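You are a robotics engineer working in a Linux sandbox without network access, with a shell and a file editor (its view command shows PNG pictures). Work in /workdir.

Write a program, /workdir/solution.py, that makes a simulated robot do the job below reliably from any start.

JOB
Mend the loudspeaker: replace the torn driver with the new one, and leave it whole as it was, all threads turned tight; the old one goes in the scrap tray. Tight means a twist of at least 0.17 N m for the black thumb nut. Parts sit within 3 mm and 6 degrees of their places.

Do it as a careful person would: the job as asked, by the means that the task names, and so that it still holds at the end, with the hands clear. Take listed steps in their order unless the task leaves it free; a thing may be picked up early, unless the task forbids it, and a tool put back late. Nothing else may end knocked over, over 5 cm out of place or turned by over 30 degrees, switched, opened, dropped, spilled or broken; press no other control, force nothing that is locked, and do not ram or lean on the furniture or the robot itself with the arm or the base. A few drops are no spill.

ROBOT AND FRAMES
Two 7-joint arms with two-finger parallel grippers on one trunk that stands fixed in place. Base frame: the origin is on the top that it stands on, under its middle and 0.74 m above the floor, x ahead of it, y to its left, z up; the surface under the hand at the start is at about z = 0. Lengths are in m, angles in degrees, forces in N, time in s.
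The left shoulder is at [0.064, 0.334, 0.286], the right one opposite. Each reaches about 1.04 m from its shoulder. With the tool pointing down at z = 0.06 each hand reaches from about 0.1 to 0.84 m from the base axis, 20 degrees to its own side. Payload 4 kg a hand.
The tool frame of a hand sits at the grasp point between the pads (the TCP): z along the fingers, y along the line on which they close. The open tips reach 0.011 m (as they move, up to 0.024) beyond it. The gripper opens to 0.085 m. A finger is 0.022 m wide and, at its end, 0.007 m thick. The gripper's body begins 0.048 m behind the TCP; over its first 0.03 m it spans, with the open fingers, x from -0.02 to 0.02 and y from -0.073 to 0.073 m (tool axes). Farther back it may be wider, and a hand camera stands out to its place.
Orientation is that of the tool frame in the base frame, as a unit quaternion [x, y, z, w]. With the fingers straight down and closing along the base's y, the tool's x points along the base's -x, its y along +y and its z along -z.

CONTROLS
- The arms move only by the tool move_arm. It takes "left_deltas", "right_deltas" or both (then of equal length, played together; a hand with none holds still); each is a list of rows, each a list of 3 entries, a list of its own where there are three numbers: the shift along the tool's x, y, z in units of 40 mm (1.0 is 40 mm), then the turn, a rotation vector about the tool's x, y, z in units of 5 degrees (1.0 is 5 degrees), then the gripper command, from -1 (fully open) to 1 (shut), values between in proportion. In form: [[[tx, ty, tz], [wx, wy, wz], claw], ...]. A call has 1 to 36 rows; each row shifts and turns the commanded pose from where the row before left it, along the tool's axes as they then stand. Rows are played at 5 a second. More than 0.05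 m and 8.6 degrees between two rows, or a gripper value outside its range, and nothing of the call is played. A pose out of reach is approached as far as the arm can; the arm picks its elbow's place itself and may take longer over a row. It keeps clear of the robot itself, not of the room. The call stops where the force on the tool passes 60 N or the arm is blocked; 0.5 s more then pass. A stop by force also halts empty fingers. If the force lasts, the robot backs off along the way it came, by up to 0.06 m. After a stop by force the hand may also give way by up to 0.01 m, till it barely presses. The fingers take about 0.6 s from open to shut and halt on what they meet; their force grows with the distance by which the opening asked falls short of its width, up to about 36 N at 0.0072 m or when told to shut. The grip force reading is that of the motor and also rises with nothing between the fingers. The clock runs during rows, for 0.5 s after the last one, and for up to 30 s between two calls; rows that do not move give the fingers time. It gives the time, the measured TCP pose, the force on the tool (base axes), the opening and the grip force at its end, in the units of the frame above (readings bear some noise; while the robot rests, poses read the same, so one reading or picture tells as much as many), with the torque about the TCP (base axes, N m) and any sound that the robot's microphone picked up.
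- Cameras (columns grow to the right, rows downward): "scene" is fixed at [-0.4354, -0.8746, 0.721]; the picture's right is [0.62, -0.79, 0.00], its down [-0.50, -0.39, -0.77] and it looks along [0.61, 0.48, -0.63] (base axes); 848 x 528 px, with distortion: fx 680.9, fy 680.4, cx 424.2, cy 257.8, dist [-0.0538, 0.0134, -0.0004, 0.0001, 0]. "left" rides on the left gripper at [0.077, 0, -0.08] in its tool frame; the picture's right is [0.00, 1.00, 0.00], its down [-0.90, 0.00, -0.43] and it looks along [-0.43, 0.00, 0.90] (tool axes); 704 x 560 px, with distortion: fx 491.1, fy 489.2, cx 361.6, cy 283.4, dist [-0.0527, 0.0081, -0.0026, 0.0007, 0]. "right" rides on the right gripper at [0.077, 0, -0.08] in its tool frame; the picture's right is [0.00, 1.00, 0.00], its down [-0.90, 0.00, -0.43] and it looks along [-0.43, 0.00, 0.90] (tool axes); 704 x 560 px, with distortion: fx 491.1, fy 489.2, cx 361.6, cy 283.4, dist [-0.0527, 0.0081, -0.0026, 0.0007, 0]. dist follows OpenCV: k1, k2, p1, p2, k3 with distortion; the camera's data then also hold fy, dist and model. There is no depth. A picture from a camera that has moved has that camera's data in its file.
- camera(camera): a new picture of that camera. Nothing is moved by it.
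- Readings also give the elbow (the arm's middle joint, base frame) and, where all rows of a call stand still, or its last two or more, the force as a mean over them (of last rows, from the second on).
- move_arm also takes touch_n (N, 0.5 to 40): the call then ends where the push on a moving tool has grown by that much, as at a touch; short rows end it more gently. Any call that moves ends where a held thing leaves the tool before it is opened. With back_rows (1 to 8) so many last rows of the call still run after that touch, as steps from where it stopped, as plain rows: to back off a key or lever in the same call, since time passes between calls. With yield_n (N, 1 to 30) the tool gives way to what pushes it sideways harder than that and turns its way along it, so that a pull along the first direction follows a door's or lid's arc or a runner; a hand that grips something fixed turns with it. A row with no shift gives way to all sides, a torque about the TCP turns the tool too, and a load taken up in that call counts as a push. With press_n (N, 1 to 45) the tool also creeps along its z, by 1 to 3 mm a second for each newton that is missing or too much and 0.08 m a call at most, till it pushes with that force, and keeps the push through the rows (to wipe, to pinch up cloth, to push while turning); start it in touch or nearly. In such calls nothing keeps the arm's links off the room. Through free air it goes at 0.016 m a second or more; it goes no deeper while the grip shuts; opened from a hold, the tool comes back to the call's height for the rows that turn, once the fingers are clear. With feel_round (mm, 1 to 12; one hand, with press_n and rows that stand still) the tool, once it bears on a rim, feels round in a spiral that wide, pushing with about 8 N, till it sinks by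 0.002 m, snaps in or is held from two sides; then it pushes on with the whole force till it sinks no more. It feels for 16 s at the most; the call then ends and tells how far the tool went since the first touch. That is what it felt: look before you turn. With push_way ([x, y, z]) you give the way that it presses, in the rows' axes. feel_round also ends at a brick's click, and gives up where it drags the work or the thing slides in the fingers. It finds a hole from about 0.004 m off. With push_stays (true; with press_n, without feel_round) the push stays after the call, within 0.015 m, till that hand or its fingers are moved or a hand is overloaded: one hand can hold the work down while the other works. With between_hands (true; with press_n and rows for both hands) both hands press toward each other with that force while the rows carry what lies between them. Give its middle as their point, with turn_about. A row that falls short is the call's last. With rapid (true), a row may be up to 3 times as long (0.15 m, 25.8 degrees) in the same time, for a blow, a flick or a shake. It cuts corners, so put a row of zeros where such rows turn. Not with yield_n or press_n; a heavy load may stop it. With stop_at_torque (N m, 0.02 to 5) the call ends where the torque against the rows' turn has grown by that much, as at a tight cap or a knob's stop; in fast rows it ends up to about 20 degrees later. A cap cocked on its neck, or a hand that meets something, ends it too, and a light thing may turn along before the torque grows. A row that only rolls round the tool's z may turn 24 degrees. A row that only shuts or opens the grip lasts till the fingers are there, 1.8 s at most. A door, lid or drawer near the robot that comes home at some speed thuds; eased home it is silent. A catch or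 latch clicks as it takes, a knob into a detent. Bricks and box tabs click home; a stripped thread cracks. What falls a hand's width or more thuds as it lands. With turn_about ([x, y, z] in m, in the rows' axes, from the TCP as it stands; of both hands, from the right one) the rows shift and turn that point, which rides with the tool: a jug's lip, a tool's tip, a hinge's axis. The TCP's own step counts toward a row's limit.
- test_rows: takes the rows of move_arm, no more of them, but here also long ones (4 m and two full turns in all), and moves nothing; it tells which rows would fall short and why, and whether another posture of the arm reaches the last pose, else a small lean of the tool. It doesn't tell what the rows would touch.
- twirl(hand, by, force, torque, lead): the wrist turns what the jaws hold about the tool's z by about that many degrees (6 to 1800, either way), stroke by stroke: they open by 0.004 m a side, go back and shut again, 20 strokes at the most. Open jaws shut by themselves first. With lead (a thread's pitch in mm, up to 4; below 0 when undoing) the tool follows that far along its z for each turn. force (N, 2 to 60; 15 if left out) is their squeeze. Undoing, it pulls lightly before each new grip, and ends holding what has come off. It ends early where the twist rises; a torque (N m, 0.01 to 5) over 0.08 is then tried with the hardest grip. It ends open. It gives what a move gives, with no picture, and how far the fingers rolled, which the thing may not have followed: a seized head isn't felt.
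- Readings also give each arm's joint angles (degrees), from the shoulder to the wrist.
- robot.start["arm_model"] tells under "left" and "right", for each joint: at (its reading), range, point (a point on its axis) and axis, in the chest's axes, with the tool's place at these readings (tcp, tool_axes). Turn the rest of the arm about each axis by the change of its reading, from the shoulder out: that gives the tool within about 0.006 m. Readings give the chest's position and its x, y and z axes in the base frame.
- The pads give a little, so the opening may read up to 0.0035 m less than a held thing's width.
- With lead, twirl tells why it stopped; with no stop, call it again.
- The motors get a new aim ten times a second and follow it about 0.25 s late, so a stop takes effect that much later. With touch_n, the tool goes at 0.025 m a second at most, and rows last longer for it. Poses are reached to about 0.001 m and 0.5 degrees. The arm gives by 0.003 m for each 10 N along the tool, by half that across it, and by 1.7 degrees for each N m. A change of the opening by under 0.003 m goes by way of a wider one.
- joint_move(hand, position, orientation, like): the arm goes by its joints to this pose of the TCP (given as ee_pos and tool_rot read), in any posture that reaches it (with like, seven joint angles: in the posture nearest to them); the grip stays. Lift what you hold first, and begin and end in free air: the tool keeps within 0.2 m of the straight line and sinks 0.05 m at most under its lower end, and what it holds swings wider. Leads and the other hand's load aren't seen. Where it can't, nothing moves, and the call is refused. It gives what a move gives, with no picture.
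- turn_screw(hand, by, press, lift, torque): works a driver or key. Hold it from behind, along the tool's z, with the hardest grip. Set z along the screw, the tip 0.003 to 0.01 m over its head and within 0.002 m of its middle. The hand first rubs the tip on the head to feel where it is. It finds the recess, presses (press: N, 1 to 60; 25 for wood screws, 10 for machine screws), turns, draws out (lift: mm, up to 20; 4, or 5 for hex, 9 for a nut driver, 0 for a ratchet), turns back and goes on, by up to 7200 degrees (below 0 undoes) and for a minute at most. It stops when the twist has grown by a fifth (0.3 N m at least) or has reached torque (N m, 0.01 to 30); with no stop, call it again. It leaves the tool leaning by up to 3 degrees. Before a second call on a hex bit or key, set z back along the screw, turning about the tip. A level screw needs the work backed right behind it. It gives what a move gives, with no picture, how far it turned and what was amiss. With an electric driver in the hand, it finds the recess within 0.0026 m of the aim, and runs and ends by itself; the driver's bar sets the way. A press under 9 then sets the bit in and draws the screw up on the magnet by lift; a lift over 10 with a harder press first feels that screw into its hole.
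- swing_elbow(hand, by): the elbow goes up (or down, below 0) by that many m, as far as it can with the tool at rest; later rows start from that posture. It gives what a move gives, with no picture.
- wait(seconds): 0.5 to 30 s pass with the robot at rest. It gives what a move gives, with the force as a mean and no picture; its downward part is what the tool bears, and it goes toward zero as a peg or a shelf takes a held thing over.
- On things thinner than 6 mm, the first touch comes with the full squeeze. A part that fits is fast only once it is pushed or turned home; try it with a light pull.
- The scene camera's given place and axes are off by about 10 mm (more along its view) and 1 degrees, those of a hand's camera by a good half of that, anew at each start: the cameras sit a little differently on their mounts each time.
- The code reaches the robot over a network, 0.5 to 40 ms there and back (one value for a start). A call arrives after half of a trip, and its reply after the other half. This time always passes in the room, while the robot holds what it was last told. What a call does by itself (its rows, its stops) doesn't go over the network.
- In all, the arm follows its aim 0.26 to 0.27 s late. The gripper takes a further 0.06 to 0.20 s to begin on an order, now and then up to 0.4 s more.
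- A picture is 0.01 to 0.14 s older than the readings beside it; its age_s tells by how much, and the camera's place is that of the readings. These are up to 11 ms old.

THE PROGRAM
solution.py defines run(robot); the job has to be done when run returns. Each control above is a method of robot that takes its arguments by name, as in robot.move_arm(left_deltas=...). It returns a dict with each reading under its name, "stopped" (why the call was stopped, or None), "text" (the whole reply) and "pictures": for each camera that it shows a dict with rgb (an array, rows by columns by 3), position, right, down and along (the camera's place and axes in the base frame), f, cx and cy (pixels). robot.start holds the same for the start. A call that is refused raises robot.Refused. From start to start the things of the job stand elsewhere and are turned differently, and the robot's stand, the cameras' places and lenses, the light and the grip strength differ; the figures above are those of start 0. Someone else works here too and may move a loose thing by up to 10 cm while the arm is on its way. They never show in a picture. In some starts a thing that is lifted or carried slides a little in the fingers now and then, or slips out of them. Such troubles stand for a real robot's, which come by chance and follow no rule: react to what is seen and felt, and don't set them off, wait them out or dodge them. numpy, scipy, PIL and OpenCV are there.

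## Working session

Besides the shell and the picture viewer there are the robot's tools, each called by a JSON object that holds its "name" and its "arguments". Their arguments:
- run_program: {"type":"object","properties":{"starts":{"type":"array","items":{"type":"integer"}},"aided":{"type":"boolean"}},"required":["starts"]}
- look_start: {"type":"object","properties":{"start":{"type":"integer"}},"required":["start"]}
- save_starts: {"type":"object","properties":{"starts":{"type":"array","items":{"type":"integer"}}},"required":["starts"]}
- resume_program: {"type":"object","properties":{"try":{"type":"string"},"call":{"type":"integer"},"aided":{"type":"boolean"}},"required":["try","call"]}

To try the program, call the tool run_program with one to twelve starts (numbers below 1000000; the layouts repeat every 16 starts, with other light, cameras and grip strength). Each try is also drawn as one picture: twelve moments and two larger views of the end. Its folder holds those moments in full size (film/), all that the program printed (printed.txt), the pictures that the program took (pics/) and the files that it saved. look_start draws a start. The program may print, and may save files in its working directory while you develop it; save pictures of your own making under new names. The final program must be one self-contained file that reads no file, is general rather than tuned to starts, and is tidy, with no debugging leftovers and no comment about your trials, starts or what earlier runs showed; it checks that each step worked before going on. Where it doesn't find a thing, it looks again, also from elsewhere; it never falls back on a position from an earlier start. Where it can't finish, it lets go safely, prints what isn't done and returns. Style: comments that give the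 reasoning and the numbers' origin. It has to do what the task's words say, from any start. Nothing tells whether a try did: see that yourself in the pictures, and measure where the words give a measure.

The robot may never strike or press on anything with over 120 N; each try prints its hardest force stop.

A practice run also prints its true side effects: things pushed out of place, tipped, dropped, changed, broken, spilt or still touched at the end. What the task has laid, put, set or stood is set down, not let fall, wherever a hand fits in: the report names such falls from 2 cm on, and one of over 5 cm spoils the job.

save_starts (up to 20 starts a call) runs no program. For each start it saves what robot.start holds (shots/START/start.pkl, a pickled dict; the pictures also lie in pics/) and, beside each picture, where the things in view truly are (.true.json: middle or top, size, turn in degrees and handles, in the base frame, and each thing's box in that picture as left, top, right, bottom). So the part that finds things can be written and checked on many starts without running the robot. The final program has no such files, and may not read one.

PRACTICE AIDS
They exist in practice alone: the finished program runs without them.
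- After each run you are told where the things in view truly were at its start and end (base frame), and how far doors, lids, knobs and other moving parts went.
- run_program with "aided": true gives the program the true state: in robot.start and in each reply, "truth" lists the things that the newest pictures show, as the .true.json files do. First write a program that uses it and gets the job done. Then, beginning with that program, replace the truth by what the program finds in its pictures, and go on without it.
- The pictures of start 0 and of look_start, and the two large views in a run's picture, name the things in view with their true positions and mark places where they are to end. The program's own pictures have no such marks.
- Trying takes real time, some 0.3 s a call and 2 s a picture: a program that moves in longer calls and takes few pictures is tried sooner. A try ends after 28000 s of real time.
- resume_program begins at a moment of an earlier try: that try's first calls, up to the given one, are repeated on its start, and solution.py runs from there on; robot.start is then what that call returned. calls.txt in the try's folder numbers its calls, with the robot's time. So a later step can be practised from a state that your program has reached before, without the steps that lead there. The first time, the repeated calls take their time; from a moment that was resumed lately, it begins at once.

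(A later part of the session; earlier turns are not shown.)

View /workdir/runs/013_start14/film.png

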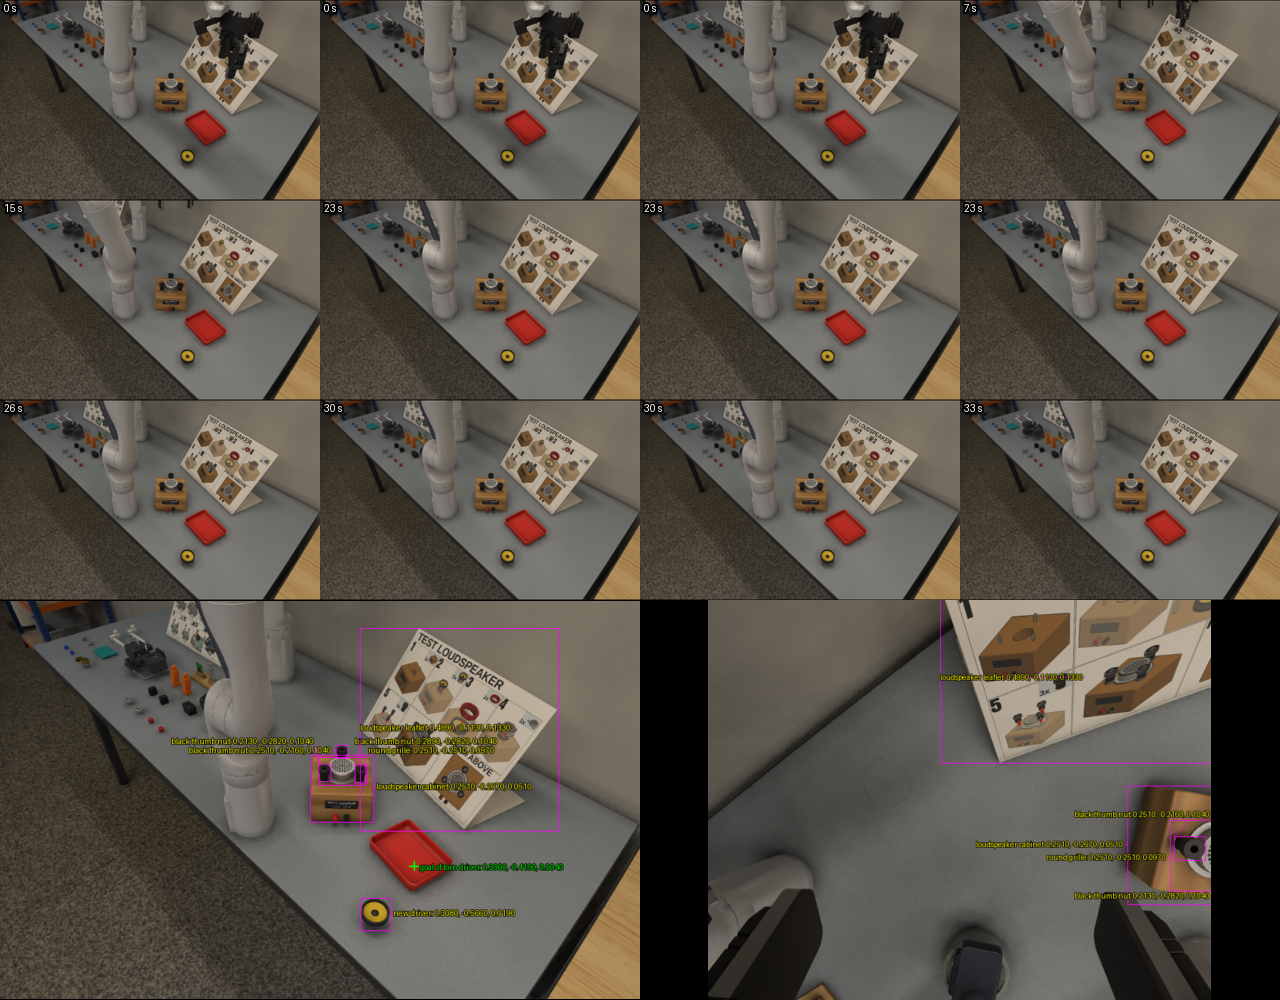

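```bash
cd /workdir && ls dev dev/src runs | head -100 && wc -l dev/src/*.py && cat dev/build.sh
```

```text
dev:
base.py
build.sh
c1.py
e1.py
e2.py
e3.py
e4.py
e5.py
e6.py
e7.py
e8.py
fix14L.npy
kin0.py
lib.py
mont.py
p1.py
pk.py
src
stub.py
sub.py
v0.py
v1.py

dev/src:
a_head.py
b_vision.py
c_arm.py
d_bench.py
e_pilot.py
f_scout.py
g_job.py
z_dev.py

runs:
002_start14
003_start14
004_start14
005_start14
006_start13
006_start14
006_start29
006_start30
006_start45
006_start46
007_start14
007_start30
007_start46
008_start14
008_start30
008_start46
008_start62
009_start14
010_start14
011_start14
011_start30
013_start1
013_start11
013_start14
013_start4
  163 dev/src/a_head.py
  321 dev/src/b_vision.py
  293 dev/src/c_arm.py
  167 dev/src/d_bench.py
  118 dev/src/e_pilot.py
  249 dev/src/f_scout.py
  364 dev/src/g_job.py
  109 dev/src/z_dev.py
 1784 total
#!/bin/sh
# build.sh 'DEV=dict(...)' [extra file]
cd /workdir; cat dev/src/[a-z]_*.py $2 > solution.py; echo "$1" >> solution.py; python3 -m py_compile solution.py
```

```bash
cd /workdir && cat dev/src/a_head.py dev/src/c_arm.py
```

```text
"""Mend the loudspeaker: swap its torn driver for the new one.

From the bottom up it is made of cabinet, driver, spacer ring, grille and three thumb nuts.
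The nuts, the grille and the ring are parked on the table, the torn driver goes into the scrap
tray, and all is put together again round the new driver.

Lengths are in m and angles in degrees, in the robot's base frame. A tool pose is the row
(x, y, z, yaw, tilt), see down(). The parts' sizes were measured in close-up pictures.
"""
import re
from dataclasses import dataclass
from functools import cached_property, partial

import cv2
import numpy as np
from scipy import ndimage
from scipy.optimize import least_squares
from scipy.spatial import cKDTree
from scipy.spatial.transform import Rotation

UP = np.array([0.0, 0.0, 1.0])


class Trouble(Exception):
    """A step did not work; the text says what was seen or felt."""


class Dropped(Trouble):
    """The fingers no longer hold their part."""


class Replan(Trouble):
    """Nothing is amiss, but the plan no longer fits and has to be made anew."""


class NoWay(Trouble):
    """No pose is left that would do."""


# ---------------------------------------------------------------- geometry

def wrap(angle, period=360):
    return (angle + period / 2) % period - period / 2


def length(vectors):
    return np.linalg.norm(vectors, axis=-1)


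def heading(angle):
    return np.stack([np.cos(np.radians(angle)), np.sin(np.radians(angle))], -1)


def bearing(vectors):
    return np.degrees(np.arctan2(vectors[..., 1], vectors[..., 0]))


def spin(yaw):
    return Rotation.from_euler("z", yaw, degrees=True).as_matrix()


def down(yaw, tilt=0.0):
    """Axes of a tool that points down with its camera towards yaw, tilted about the line on
    which the fingers close. Tilted so, the pads still lie flat on an upright round part."""
    angles = np.stack(np.broadcast_arrays(yaw, 180.0, tilt), -1)
    return Rotation.from_euler("ZXY", angles, degrees=True).as_matrix()


def circle(radius, z, at=(0, 0), count=48):
    return np.c_[np.add(at, radius * heading(np.arange(count) * 360 / count)), np.full(count, z)]


def drum(radius, low, high, at=(0, 0)):
    return np.r_[circle(radius, low, at), circle(radius, high, at)]


def block(xs, ys, zs):
    return np.stack(np.meshgrid(xs, ys, zs, indexing="ij"), -1).reshape(-1, 3)


def rounded_box(half, height, radius):
    steps = np.linspace(0, 90, 4)
    corner = np.array([[*np.cos(np.radians(v)) * heading(u), np.sin(np.radians(v))]
                       for u in steps for v in steps])
    corner = corner * radius + np.array([half, half, height / 2]) - radius
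    return np.concatenate([corner * s for s in block(*[(-1, 1)] * 3)]) + UP * height / 2


# ---------------------------------------------------------------- the things of the job

@dataclass(eq=False)
class Outline:
    """An edge that a thing shows: the rim of the union of some convex pieces, or (window) of
    what is seen through all of them. The picture's layer is higher inside if sign is 1,
    lower if it is -1, and either if it is 0."""
    pieces: list
    layer: str
    sign: int
    window: bool = False


@dataclass(eq=False)
class Kind:
    """A sort of part, in a frame at its foot with z up along its axis."""
    outlines: list
    radius: float       # of all of it
    height: float
    width: float        # where it is gripped
    grip: float         # how high above its foot the finger ends grip it
    floor: float        # how low a tilted finger's corner may come there
    seat: float         # height of its foot in the loudspeaker
    entry: float        # height of its foot where it first could catch on the way in


CABINET_HALF, CABINET_TOP, STUD_TOP = 0.0651, 0.085, 0.102
STUDS = 0.044 * heading(np.array([90, 210, 330]))    # the terminals face the cabinet's -y
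BOX = Outline([rounded_box(CABINET_HALF, CABINET_TOP, 0.0042)], "wood", 1)
BARE_STUDS = Outline([np.r_[drum(0.0029, CABINET_TOP, 0.1012, s), circle(0.0021, STUD_TOP, s)]
                      for s in STUDS], "warm", -1)
TRAY_HALF, TRAY_RIM, TRAY_FLOOR = np.array([0.07, 0.055]), 0.025, 0.004
TRAY = Outline([np.concatenate([circle(0.010, z, (TRAY_HALF - inset) * s[:2], 16)
                                for z, inset in ((0, 0.015), (TRAY_RIM, 0.010))
                                for s in block((-1, 1), (-1, 1), 0)])], "red", 1)

# The nut's seat is where it rests on the start of its thread; six turns of 1 mm take it home.
# The finger ends grip it 3 mm above the grille's top, over which they sweep as it turns.
NUT_HOME, NUT_TURNS, PITCH, NUT_GRIP_Z = 0.089, 6, 0.001, 0.112
NUT = Kind([Outline([drum(0.0086, 0, 0.021), drum(0.0124, 0.021, 0.030)], "light", -1),
            Outline([circle(0.0043, 0.030)], "light", -1)],
           radius=0.0125, height=0.030, width=0.0245, grip=0.017, floor=0.017,
           seat=0.095, entry=STUD_TOP)
# A driver hangs in the cabinet's hole by its rim, which begins 26 mm above its foot.
DRIVER = Kind([Outline([np.r_[drum(0.0248, 0.026, 0.0362), circle(0.024, 0.037)]], "light", -1),
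               Outline([circle(0.0221, 0.037), circle(0.0204, 0.0319)], "light", 1, True)],
              radius=0.025, height=0.037, width=0.050, grip=0.029, floor=0.0282,
              seat=0.059, entry=CABINET_TOP)
MAGNET = drum(0.0165, 0, 0.026)
# The ring's lowest 4 mm sit inside the driver's rim: fingers that went lower would take both.
RING = Kind([Outline([np.r_[drum(0.025, 0.004, 0.0124), circle(0.0244, 0.013)]], "red", 1),
             Outline([circle(0.018, 0.0127), circle(0.0171, 0.0003)], "red", -1, True)],
            radius=0.025, height=0.013, width=0.050, grip=0.0057, floor=0.002,
            seat=0.092, entry=0.096)
# The grille is a cup with three lugs and, on its top, 61 holes in rings of 1, 6, 12, 18, 24.
LUGS = Outline([drum(0.009, 0, 0.004, s) for s in STUDS]
               + [drum(0.033, 0, 0.004), drum(0.0288, 0, 0.024)], "light", 0)
GRILLE = Kind([LUGS], radius=0.053, height=0.024, width=0.0578, grip=0.007, floor=0.0062,
              seat=CABINET_TOP, entry=STUD_TOP)
DOT_STEP = 0.00504
DOTS = np.concatenate([circle(DOT_STEP * k, GRILLE.height, count=max(1, 6 * k))
                       for k in range(5)]) @ spin(90).T


@dataclass(eq=False)
class Part:
    name: str
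    kind: Kind
    socket: np.ndarray          # where its foot belongs, in the cabinet's frame
    mounted: bool = True
    foot: np.ndarray = None     # where it was last seen or set down; None in the hand
    yaw: float = 0.0
    undone: float = 0.0         # how far a nut has been turned from tight


# ---------------------------------------------------------------- the arms

# Link lengths are those of robot.start["arm_model"]. The elbow folds till the wrist is 0.243
# from the shoulder and stretches till it is 0.735; a few mm of that are left unused.
SHOULDER_Z, UPPER_ARM, FOREARM, HAND = 0.2858, 0.4208, 0.3143, 0.3095
NEAREST, FARTHEST = 0.250, 0.730
COLUMNS = {"left": np.array([0.06, 0.33]), "right": np.array([0.06, -0.33])}
CAMERA = np.array([0.077, 0, -0.08])
CAMERA_AXES = np.array([[0, -0.903, -0.43], [1, 0, 0], [0, -0.43, 0.903]])
FULL_OPENING, FINGER_HALF = 0.085, 0.011
SPARE = 0.012    # how much wider than a part the fingers open for it
ROW_TURN = 8.0   # a row may turn the tool by 8.6 degrees


def finger_end(opening):
    """How far the finger ends stand beyond the TCP; they swing on links of 57 mm."""
    return np.sqrt(0.0571 ** 2 - (opening / 2 - 0.0049) ** 2) - 0.0334


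def hand_pieces(opening):
    """The hand as convex pieces in the tool frame; the two fingers come first."""
    end, inner, knuckle = finger_end(opening), opening / 2, 0.0635 + 0.13 * opening
    across = np.linspace(-FINGER_HALF, FINGER_HALF, 5)
    finger = np.concatenate([block(across, (inner, inner + thick), end - up) for up, thick in
                             ((0, 0.007), (0.007, 0.0075), (0.015, 0.0115), (0.026, 0.014), (0.038, 0.014))])
    links = np.r_[block((-0.014, 0.014), (inner - 0.004, inner + 0.027), end - 0.04),
                  block((-0.02, 0.02), (0.01, knuckle), (-0.05, -0.085))]
    body = np.r_[block((0.065, 0.1), (-0.02, 0.02), (-0.08, -0.115)),      # the camera
                 block(-0.058, (-0.025, 0.025), (-0.085, -0.122)),         # the cable box
                 block(0.085, (-0.047, 0, 0.047), (-0.145, -0.17)),        # the wrist's own camera
                 np.concatenate([circle(0.046, -up, count=8) for up in (0.1, 0.17, 0.24, HAND)])]
    return [finger, finger * (1, -1, 1), links, links * (1, -1, 1), body]


def placed(points, poses):
    """Points of the tool frame in the base frame, for each of some poses."""
    return np.einsum("pij,nj->pni", down(poses[:, 3], poses[:, 4]), points) + poses[:, None, :3]


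def raised(pose, by):
    return pose + np.array([0, 0, by, 0, 0])


def poses_with(point, at, yaw, tilt):
    """The poses that bring a point of the tool frame to at."""
    yaw, tilt = np.broadcast_arrays(np.atleast_1d(yaw), tilt)
    return np.c_[at - (down(yaw, tilt) @ np.asarray(point)[..., None])[..., 0], yaw, tilt]


@dataclass
class Hold:
    """How a part sits in the fingers: its foot in the tool frame, the tool's tilt at which it
    is upright, and its yaw less the tool's."""
    part: Part
    foot: np.ndarray
    tilt: float
    turn: float

    @classmethod
    def planned(cls, part, tilt, turn=0.0):
        """A tilted finger's corner dips, so it grips higher; but at least the part's top 5 mm."""
        kind = part.kind
        grip = np.clip(kind.floor + FINGER_HALF * abs(np.sin(np.radians(tilt))), kind.grip, kind.height - 0.005)
        return cls(part, UP * finger_end(kind.width) - down(0, tilt).T @ UP * grip, tilt, turn)

    def axes(self):
        return down(0, self.tilt).T @ spin(self.turn)

    def poses(self, foot, yaw):
        return poses_with(self.foot, foot, yaw, self.tilt)

    def points(self):
        kind = self.part.kind
        return drum(kind.radius, 0, kind.height)[::4] @ self.axes().T + self.foot


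def fit_hold(picture, hold, tool, place):
    """Correct a hold by a picture of the fingers; False if the part isn't seen in them."""
    kind = hold.part.kind
    middle = UP * kind.grip    # if it turns in the fingers, it does so about this point

    def pose(values):
        axes = tool @ down(0, values[3]).T @ spin(values[4])
        return axes, place + tool @ values[:3] - axes @ middle

    guess = np.r_[hold.foot + hold.axes() @ middle, hold.tilt, hold.turn]
    loose = np.array([0.003, 0.0005, 0.003, 3, 3 if kind is GRILLE else 1e-6])
    best, share = None, 0
    if kind is GRILLE:
        match = match_dots(picture, *pose(guess), 0.015)
        if match is not None:
            best, share = fit_dots(picture, pose, guess, loose, *match[2:]), 1
    else:
        # One picture tells depth poorly, so height and tilt are taken as they were gripped for
        # as long as that fits. Only then are they let loose, from several places.
        tries = [(guess, loose * (1, 1, 0.01, 0.01, 1))] + [
            (guess + (x, 0, z, 0, 0), loose) for z in (0, 0.004, -0.004, 0.008) for x in (0, 0.004, -0.004)]
        for start, leeway in tries:
            values, shares = fit(picture, kind.outlines, pose, start, leeway, 10)
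            if shares.mean() > share + 0.05:
                best, share = values, shares.mean()
            if share > 0.8:
                break
    if share < 0.55:
        return False
    hold.tilt, hold.turn = best[3:]
    hold.foot = best[:3] - hold.axes() @ middle
    return True


class Arm:
    """One arm. The robot takes steps from the pose that it was last told, which it does not
    report; aim is the estimate of it, kept true by the readings after each free move."""

    def __init__(self, robot, side):
        self.robot, self.side, self.column = robot, side, COLUMNS[side]
        self.hand = 1 if side == "right" else -1    # the arms' joints turn in mirror image
        self.mount = np.zeros(6)                    # the camera's true seat, once measured
        self.tone = None                            # the table's warmth in that camera
        self.hold = None
        self.refused = []                           # poses that the robot would not reach
        self.read(robot.start)
        self.opening = min(self.width, FULL_OPENING)
        self.resync()

    def read(self, reply):
        self.place = np.array(reply[self.side + "_ee_pos"])
        self.axes = Rotation.from_quat(reply[self.side + "_tool_rot"]).as_matrix()
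        self.width = reply[self.side + "_gripper_width"]
        self.joints = np.array(reply[self.side + "_joint angles"])
        self.elbow = np.array(reply[self.side + "_elbow"])
        self.force = np.array(reply[self.side + "_ft_force"])

    def measured(self):
        """The pose as read; of its yaws, 360 apart, the one that fits the last joint."""
        rough = bearing(self.place[:2] - self.column) + self.hand * self.joints[6]
        yaw = rough + wrap(bearing(self.axes[:, 1]) + 90 - rough)
        return np.r_[self.place, yaw, np.degrees(np.arctan2(self.axes[:2, 2] @ heading(yaw), -self.axes[2, 2]))]

    def resync(self):
        self.pose, self.aim, self.trust = self.measured(), (self.place, self.axes), 1.0

    def outward(self, poses):
        return bearing(poses[..., :2] - self.column)

    def unwound(self, poses):
        """The same poses with the yaws that the last joint reaches from its middle."""
        poses = np.array(poses, float)
        poses[..., 3] = self.outward(poses) + wrap(poses[..., 3] - self.outward(poses))
        return poses

    def links(self, poses):
        """Shoulder, elbow (on top), wrist and TCP for each pose."""
        shoulder = np.r_[self.column, SHOULDER_Z]
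        reach = poses[:, :3] - HAND * down(poses[:, 3], poses[:, 4])[:, :, 2] - shoulder
        span, out = length(reach), length(reach[:, :2])
        lift = np.arctan2(reach[:, 2], out) + np.arccos(np.clip(
            (span ** 2 + UPPER_ARM ** 2 - FOREARM ** 2) / (2 * span * UPPER_ARM), -1, 1))
        elbow = UPPER_ARM * np.c_[reach[:, :2] * (np.cos(lift) / out)[:, None], np.sin(lift)]
        return np.stack([0 * reach, elbow, reach, poses[:, :3] - shoulder], 1) + shoulder

    def strain(self, poses):
        """0 for poses that are easy for the arm, about 1 near its limits and inf beyond."""
        shoulder, elbow, wrist, tcp = np.moveaxis(self.links(poses), 1, 0)
        span = length(wrist - shoulder)
        bend = np.degrees(np.arccos(np.clip(((wrist - elbow) * (tcp - wrist)).sum(1) / FOREARM / HAND, -1, 1)))
        roll = np.abs(wrap(poses[:, 3] - self.outward(poses)))
        cost = (np.maximum(0.30 - span, 0) / 0.05 + np.maximum(span - 0.705, 0) / 0.025
                + np.maximum(25 - bend, 0) / 15 + (roll / 190) ** 4 + (poses[:, 4] / 30) ** 2)
        # The wrist bends by 117 degrees at most and rolls by 175, some of which a tilt uses up.
        able = ((span > NEAREST) & (span < FARTHEST) & (bend > 10) & (bend < 112)
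                & (roll < 161 - np.abs(poses[:, 4])) & (np.abs(self.outward(poses)) < 150))
        for pose in self.refused:
            apart = length(np.c_[(poses - pose)[:, :3] / 0.06, wrap((poses - pose)[:, 3:]) / (40, 12)])
            cost += np.where(apart < 0.1, np.inf, 3 * np.exp(-apart ** 2))
        return np.where(able, cost, np.inf)

    def effort(self, poses):
        return 2 * length(poses[:, :3] - self.pose[:3]) + np.abs(poses[:, 3] - self.pose[3]) / 400

    def within_reach(self, poses):
        """The poses, raised or lowered as far as the elbow's range asks."""
        wrist = self.links(poses)[:, 2]
        out, high = length(wrist[:, :2] - self.column), wrist[:, 2] - SHOULDER_Z
        lowest = np.where(out < NEAREST + 0.01, np.sqrt(np.maximum((NEAREST + 0.01) ** 2 - out ** 2, 0)), -1)
        highest = np.sqrt(np.maximum((FARTHEST - 0.001) ** 2 - out ** 2, 0))
        return poses + np.outer(np.clip(high, lowest, highest) - high, np.eye(5)[2])

    def rows(self, poses):
        rows, (place, axes) = [], self.aim
        claw = float(np.clip(1 - 2 * self.opening / FULL_OPENING, -1, 1))
        for pose in poses:
            ahead = down(pose[3], pose[4])
            turn = Rotation.from_matrix(axes.T @ ahead).as_rotvec(degrees=True)
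            rows.append([np.round(axes.T @ (pose[:3] - place) / 0.04, 6).tolist(),
                         np.round(turn / 5, 6).tolist(), claw])
            place, axes = pose[:3], ahead
        return rows

    def first_short(self, poses):
        """The number of the first pose that the robot says it would not reach, or None."""
        reply = self.robot.test_rows(**{self.side + "_deltas": self.rows(poses)})
        short = re.search(r"fall short\D*(\d+)", reply["text"])
        return int(short.group(1)) - 1 if short else None

    def play(self, poses, **options):
        """One row for each pose. True if the touch or torque that options ask for ended it."""
        for first in range(0, len(poses), 36):
            chunk = poses[first:first + 36]
            reply = self.robot.move_arm(**{self.side + "_deltas": self.rows(chunk)}, **options)
            self.read(reply)
            if reply["stopped"]:
                self.resync()
                if "left the tool" in reply["stopped"]:
                    raise Dropped("it left the fingers")
                if "asked" not in reply["stopped"]:
                    raise Trouble(reply["stopped"])
                if "line" in reply["stopped"]:    # only descents and lifts are played by touch
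                    self.pose = np.r_[chunk[-1][:2], self.place[2], chunk[-1][3:]]
                    self.aim = self.pose[:3], down(*self.pose[3:])
                return True
            self.pose = np.array(chunk[-1])
            self.aim = self.pose[:3], down(*self.pose[3:])
        return False

    def astray(self):
        """Whether the hand is farther from its aim than loads and the last mm explain."""
        return (length(self.place - self.aim[0]) > 0.007
                or Rotation.from_matrix(self.aim[1].T @ self.axes).magnitude() > np.radians(3))

    def steps(self, corners, step, turn=ROW_TURN):
        """Poses through some corners; the first one only takes up the error of the aim."""
        poses, last = [self.pose], self.pose
        for corner in corners:
            change = corner - last
            count = int(max(length(change[:3]) / step, length(change[3:]) / turn) - 1e-6) + 1
            poses += [last + change * (k + 1) / count for k in range(count)]
            last = corner
        return poses

    def move(self, *corners, step=0.04):
        """Go through free air, and rest long enough for a sharp, true picture."""
        self.play(self.steps(corners, step) + [corners[-1]] * 2)
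        if self.astray():
            self.play([corners[-1]] * 4)
        if self.astray():
            self.resync()
            raise Trouble(f"the {self.side} arm fell short")
        # Each move ends a fresh half mm off, so a reading counts fully only after a stop.
        place, axes = self.aim
        error = Rotation.from_matrix(axes.T @ self.axes).as_rotvec()
        self.aim = (place + self.trust * (self.place - place),
                    axes @ Rotation.from_rotvec(self.trust * error).as_matrix())
        self.trust = max(0.4, self.trust / 2)

    def home_in(self, pose):
        """Go to pose again and again till the reading is within 0.4 mm and 0.3 degrees of it."""
        for _ in range(5):
            self.move(pose, step=0.02)
            error = self.measured() - pose
            if length(error[:2]) < 0.0004 and abs(error[2]) < 0.0008 and abs(wrap(error[3])) < 0.3:
                return

    def creep(self, z, step=0.0012, force=3.0):
        """Go straight up or down to height z; True if the tool met something on the way.
        A stop comes 0.26 s late, so rows of 1.2 mm add some 5 N to the force."""
        return self.play(self.steps([raised(self.pose, z - self.pose[2])], step), touch_n=force)

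    def grip(self, opening):
        if abs(opening - self.opening) > 1e-4:
            self.opening = opening
            self.aim, aim = (self.pose[:3], down(*self.pose[3:])), self.aim
            self.play([self.pose])    # a row of zeros lasts till the fingers are there
            self.aim = aim

    def grips(self, kind):
        return self.opening == 0 and -0.004 < self.width - kind.width < 0.003

    def raise_elbow(self):
        """An elbow that has drifted sideways sweeps over things; on top it is out of the way."""
        if abs(self.joints[2]) > 40:
            self.read(self.robot.swing_elbow(hand=self.side, by=0.4))
            self.resync()

    def covers(self):
        """The arm's links as convex pieces, to be left out of other cameras' pictures."""
        joints = [np.r_[self.column, 0.06], np.r_[self.column, SHOULDER_Z], self.elbow,
                  self.place - HAND * self.axes[:, 2], self.place - 0.08 * self.axes[:, 2]]
        ball = np.concatenate([circle(np.cos(a), np.sin(a), count=10) for a in np.radians([-60, -20, 20, 60])])
        return [np.r_[a + radius * ball, b + radius * ball]
                for a, b, radius in zip(joints, joints[1:], (0.06, 0.075, 0.07, 0.09))]
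```

```bash
cd /workdir && cat dev/src/d_bench.py dev/src/e_pilot.py
```

```text
# ---------------------------------------------------------------- what is known of the table

CELL, LEVEL = 0.01, 0.035
CORNER = np.array([-0.6, -1.1])
CELLS = block(*[np.arange(count) * CELL + start for count, start in zip((165, 220), CORNER)], 0).reshape(165, 220, 3)
LEVELS = 8       # 0.28 in all; the leaflet, which is the tallest thing, is 0.265 high
HIGH = 0.33      # at this height of the TCP the hand and its load pass over everything
PROBES = np.concatenate([circle(radius, 0, at) for radius in (0.08, 0.12, 0.16, 0.2, 0.25)
                         for at in (*COLUMNS.values(), (0, 0))])


def from_post(points, at, radius, top):
    return np.maximum(length(points[..., :2] - at[:2]) - radius, points[..., 2] - top)


def from_edges(points, pose, half):
    return (np.abs((points[..., :2] - pose[:2]) @ spin(pose[2])[:2, :2]) - half).max(-1)


def from_pole(points):
    """The pole between the arms leans back by 15 degrees."""
    lean = np.clip(points[..., 2] - 0.08, 0, 0.8) * np.tan(np.radians(15))
    return np.hypot(points[..., 0] + lean, points[..., 1]) - 0.025


def from_stands(points):
    """Distance to the arms' columns, and to the pole with its foot and bracket."""
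    return np.min([*(from_post(points, at, 0.047, 0.34) for at in COLUMNS.values()),
                   from_pole(points), from_post(points, np.zeros(2), 0.047, 0.07),
                   np.maximum(from_edges(points, np.array([-0.03, 0, 0]), (0.095, 0.033)), points[..., 2] - 0.12)], 0)


def signed_distance(inside):
    return CELL * (ndimage.distance_transform_edt(inside) - ndimage.distance_transform_edt(~inside))


def cell_of(points):
    index = np.clip(np.rint((points[..., :2] - CORNER) / CELL).astype(int), 0, np.array(CELLS.shape[:2]) - 1)
    return index[..., 0], index[..., 1]


class Bench:
    """Where the things of the job are, and a map of the rest: the space that a camera has
    looked through onto bare table is empty, and all other space is suspect."""

    def __init__(self, open_spots):
        self.nuts = [Part(f"nut {k + 1}", NUT, np.r_[stud, NUT.seat]) for k, stud in enumerate(STUDS)]
        self.grille = Part("the grille", GRILLE, UP * GRILLE.seat)
        self.ring = Part("the spacer ring", RING, UP * RING.seat)
        self.torn = Part("the torn driver", DRIVER, UP * DRIVER.seat)
        self.new = Part("the new driver", DRIVER, UP * DRIVER.seat, mounted=False)
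        self.parts = [*self.nuts, self.grille, self.ring, self.torn, self.new]
        self.cabinet = self.tray = None    # each (x, y, yaw)
        self.open_spots = open_spots       # places that are known to be clear of the wall
        self.empty = np.zeros((LEVELS, *CELLS.shape[:2]), bool)
        self.shunned = []                  # spots that turned out not to be bare
        self.refresh()

    def in_cabinet(self, socket):
        return np.r_[self.cabinet[:2], 0] + spin(self.cabinet[2]) @ socket

    def set_cabinet(self, pose):
        self.cabinet = pose
        for part in self.parts:
            if part.mounted:
                part.foot, part.yaw = self.in_cabinet(part.socket), pose[2]

    def loose(self):
        return [part for part in self.parts if not part.mounted and part.foot is not None]

    def carve(self, picture, table):
        for level in range(LEVELS):
            self.empty[level] |= picture.sample(table, CELLS + UP * level * LEVEL) > 0

    def footprints(self, margin):
        """The cells on or beside the things whose shape is known."""
        near = from_stands(CELLS + UP * 0.05) < margin
        if self.cabinet is not None:
            near |= from_edges(CELLS, self.cabinet, CABINET_HALF + 0.014) < margin
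        if self.tray is not None:
            near |= from_edges(CELLS, self.tray, TRAY_HALF) < margin
        for part in self.loose():
            near |= from_post(CELLS, part.foot, part.kind.radius, 1) < margin
        return near

    def refresh(self):
        """Work out, level by level, how far each cell is from suspect space."""
        self.bare = ndimage.binary_opening(ndimage.binary_closing(self.empty[0]), iterations=2)
        # Over all things only the wall is in the way, and it lies beyond the table's edge.
        room = [circle(0.1, 0, at, 12)[:, :2] for at in (*COLUMNS.values(), *self.open_spots)]
        known = self.footprints(0.025)
        if self.cabinet is not None:
            patches, _ = ndimage.label(self.bare | known)
            self.bare &= patches == patches[cell_of(self.cabinet)]
            room += [circle(0.2, 0, self.cabinet[:2], 12)[:, :2], CELLS[self.bare][:, :2]]
        corners = np.stack(cell_of(np.concatenate(room))[::-1], 1).astype(np.int32)
        room = cv2.fillConvexPoly(np.zeros(CELLS.shape[:2], np.uint8), cv2.convexHull(corners), 1) > 0
        # Things stand on the table, so what is empty low down is empty higher up as well.
        clear = np.logical_or.accumulate(self.empty | known, 0)
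        self.leeway = np.array([signed_distance(ndimage.binary_closing(level, iterations=2) & room)
                                for level in clear] + [signed_distance(room)])

    def suspicion(self, points):
        """How near some points come to suspect space: 0 at 2 cm from it, 1 at 3 cm within."""
        level = np.clip((points[..., 2] / LEVEL).astype(int), 0, LEVELS)
        return np.maximum(0.02 - self.leeway[(level, *cell_of(points))].min(-1), 0) / 0.05

    def gaps(self, points, but):
        """For each known thing but one, how far the points are from it."""
        yield points[..., 2]
        if self.cabinet is not None:
            yield np.maximum(from_edges(points, self.cabinet, CABINET_HALF), points[..., 2] - CABINET_TOP)
            yield from_post(points, self.in_cabinet(np.array([0, -0.06, 0])), 0.028, 0.045)    # terminals
            for stud in STUDS:
                yield from_post(points, self.in_cabinet(np.r_[stud, 0]), 0.005, STUD_TOP)
        if self.tray is not None:
            yield np.maximum(np.abs(from_edges(points, self.tray, TRAY_HALF - 0.003)) - 0.004,
                             points[..., 2] - TRAY_RIM)
        for part in self.parts:
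            # Ring and driver lie within the studs, and the fingers go round them.
            if part is not but and part.foot is not None and (not part.mounted or part.kind in (NUT, GRILLE)):
                radius = GRILLE.width / 2 if part.kind is GRILLE and part.mounted else part.kind.radius
                yield from_post(points, part.foot, radius, part.foot[2] + part.kind.height)

    def hazard(self, poses, opening, but=None, load=None):
        """The cost of the hand's nearness to things at each pose, inf where it would touch.
        load is points, in the tool frame, of what it carries."""
        if not len(poses):
            return np.zeros(0)
        points = placed(np.concatenate(hand_pieces(opening) + ([] if load is None else [load])), poses)
        stands = from_stands(points).min(1)
        cost = np.where(stands > 0.008, 2 * (np.maximum(0.06 - stands, 0) / 0.04) ** 2, np.inf)
        for gap in self.gaps(points, but):
            gap = gap.min(1)
            cost += np.where(gap > 0.0008, (np.maximum(0.02 - gap, 0) / 0.02) ** 2, np.inf)
        walled = self.leeway[(LEVELS, *cell_of(points))].min(1) < -0.04
        return np.where(walled, np.inf, cost + 2 * self.suspicion(points))

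    def screens(self, eyes, target):
        """For some places of a camera, whether cabinet or robot would hide target."""
        points = target + (eyes - target)[:, None] * np.linspace(0.1, 1, 12)[:, None]
        hidden = from_stands(points) < 0.02
        if self.cabinet is not None and from_edges(target, self.cabinet, CABINET_HALF) > 0:
            hidden |= (from_edges(points, self.cabinet, CABINET_HALF) < 0.02) & (points[..., 2] < 0.12)
        return hidden.any(1)

    def spots(self, kind):
        """Bare places to park a part, and what speaks against each: little room round it, a
        long way from the cabinet, or something unknown in between (the leaflet's far side)."""
        rim = signed_distance(self.bare | self.footprints(0.02))[::2, ::2].ravel() - kind.radius
        room = signed_distance(~self.footprints(0))[::2, ::2].ravel() - kind.radius
        cells = CELLS[::2, ::2].reshape(-1, 3)
        good = self.bare[::2, ::2].ravel() & (rim > 0.015) & (room > 0.025)
        for spot in self.shunned:
            good &= length(cells - spot) > 0.05
        cells, rim, room = cells[good], rim[good], room[good]
        way = np.r_[self.cabinet[:2], 0] - cells
        between = self.leeway[0][cell_of(cells[:, None] + way[:, None] * np.linspace(0, 1, 20)[:, None])].min(1)
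        cost = (np.maximum(0.07 - rim, 0) / 0.03 + np.maximum(0.06 - room, 0) / 0.02
                + np.maximum(0.14 - from_stands(cells), 0) / 0.04 + 3 * length(way) + np.maximum(-between, 0) / 0.01)
        chosen = []
        for index in np.argsort(cost):
            if len(chosen) < 40 and (length(cells[chosen] - cells[index]) > 0.035).all():
                chosen.append(index)
        return cells[chosen], cost[chosen]


# ---------------------------------------------------------------- getting about

def persist(action):
    """Plan and try an action until the robot agrees that its poses are in reach."""
    for _ in range(25):
        try:
            return action()
        except Replan:
            pass
    raise NoWay("no arm gets there")


def bones(links):
    """Points along the links of an arm, for each of some poses."""
    share = np.linspace(0.25, 1, 4)[:, None]
    return (links[:, :-1, None] * (1 - share) + links[:, 1:, None] * share).reshape(len(links), 12, 3)


class Pilot:
    """Takes the hands from place to place, clear of the things and of each other."""

    def __init__(self, robot):
        self.robot = robot
        self.arms = [Arm(robot, side) for side in COLUMNS]
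        self.busy = None    # the arm that moved last
        self.bench = Bench([arm.place[:2] for arm in self.arms]
                           + [np.array(robot.start["pictures"]["scene"]["position"][:2])])

    def other(self, arm):
        return self.arms[arm is self.arms[0]]

    def cost(self, arm, poses, opening, but=None):
        """What speaks against each pose: the arm's strain, the hand or the elbow being near
        things, and the arm being near the pole or the other arm's shoulder."""
        cost = arm.strain(poses)
        able = np.isfinite(cost)
        links = arm.links(poses[able])
        apart = length(links[:, 2, :2] - self.other(arm).column)
        cost[able] += (self.bench.hazard(poses[able], opening, but) + 0.5 * self.bench.suspicion(links[:, 1:2])
                       + (np.maximum(0.25 - apart, 0) / 0.1) ** 2
                       + (np.maximum(0.17 - from_pole(bones(links)).min(1), 0) / 0.06) ** 2)
        return cost

    def route(self, arm, start, goal):
        """The way up, round the arm's column and down again, no higher than it has to be."""
        def polar(pose):
            outward = arm.outward(pose)
            return np.r_[length(pose[:2] - arm.column), outward, pose[2], pose[3] - outward, pose[4]]

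        apart = length(goal[:3] - start[:3])
        share = np.linspace(0, 1, int(max(apart / 0.025, length(goal[3:] - start[3:]) / 6)) + 2)[:, None]
        # The hand turns in the middle of the way, since there may be little room at its ends.
        late = np.clip(1.5 * share - 0.25, 0, 1)
        radius, angle, z, roll, tilt = (polar(start) + np.c_[share, share, share, late, late]
                                        * (polar(goal) - polar(start))).T
        swell = np.minimum(1.3 * np.sin(np.pi * share[:, 0]), 1)
        load = arm.hold.points() if arm.hold else None
        best, least = None, np.inf
        # At 0.2 the hand and its load pass over cabinet and nuts.
        for height in (0, 0.2, 0.26, HIGH)[int(apart > 0.03):]:
            for bulge in (0, 0.06, -0.06, 0.12, -0.12, 0.2, -0.2):
                detour, out = 4 * height + 5 * abs(bulge), radius + bulge * swell
                if detour >= least or out.min() < min(radius.min(), 0.15):
                    continue
                way = arm.within_reach(np.c_[arm.column + out[:, None] * heading(angle),
                                             np.maximum(z, height), roll + angle, tilt])
                hazard = self.bench.hazard(way, arm.width, load=load)
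                if np.isinf(hazard[0]):    # it has to get away from where it is
                    hazard[:np.isfinite(hazard).argmax()] = 5
                cost = hazard + 0.3 * np.minimum(arm.strain(way), 20)
                if detour + (cost.max() + cost.mean()) / 2 < least:
                    best, least = [*way, way[-1], goal], detour + (cost.max() + cost.mean()) / 2
        if best is None:
            arm.refused.append(goal)
            raise Replan("no way is clear")
        return [best[0], *best]    # the doubled poses keep the arm from cutting the corners

    def drive(self, arm, way, onward=()):
        """Go along a way, if it and the poses that are to follow are in reach."""
        legs = [leg for leg in (way, list(onward)) if leg]
        rows = [(leg[k], leg[-1]) for leg in legs
                for k in np.unique(np.linspace(0, len(leg) - 1, 36 // len(legs)).astype(int))]
        short = arm.first_short([pose for pose, _ in rows])
        if short is not None:
            arm.refused += rows[short]
            raise Replan("the robot would fall short")
        arm.move(*way)
        arm.raise_elbow()

    def make_room(self, arm, poses):
        """Take the other arm aside if these poses come within 0.27 of it."""
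        idle = self.other(arm)
        busy = cKDTree(bones(arm.links(np.array(poses))).reshape(-1, 3))
        angle, radius, z = block(np.arange(-120, 121, 10), (0.24, 0.31, 0.38), (HIGH, 0.42)).T
        stands = np.r_[[idle.pose], np.c_[idle.column + radius[:, None] * heading(angle), z, angle, 0 * z]]
        crowding = ((np.maximum(0.27 - busy.query(bones(idle.links(stands)))[0], 0) / 0.05) ** 2).mean(1)
        if crowding[0] < 0.3:
            return

        def step_aside():
            cost = crowding + 0.5 * self.cost(idle, stands, idle.width) + 0.3 * idle.effort(stands)
            cost[0] = min(cost[0], crowding[0] + 3) - 0.3
            if cost.argmin():
                self.drive(idle, self.route(idle, idle.pose, stands[cost.argmin()]))
        persist(step_aside)

    def travel(self, arm, goal, onward=()):
        way = self.route(arm, arm.pose, goal)
        self.make_room(arm, [*way, *onward])
        self.drive(arm, way, onward)
        self.busy = arm

    def rise(self, arm, z):
        """Go straight up to height z, or as far as the arm reaches."""
        if arm.pose[2] < z:
            arm.move(arm.within_reach(raised(arm.pose, z - arm.pose[2])[None])[0], step=0.02)
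```

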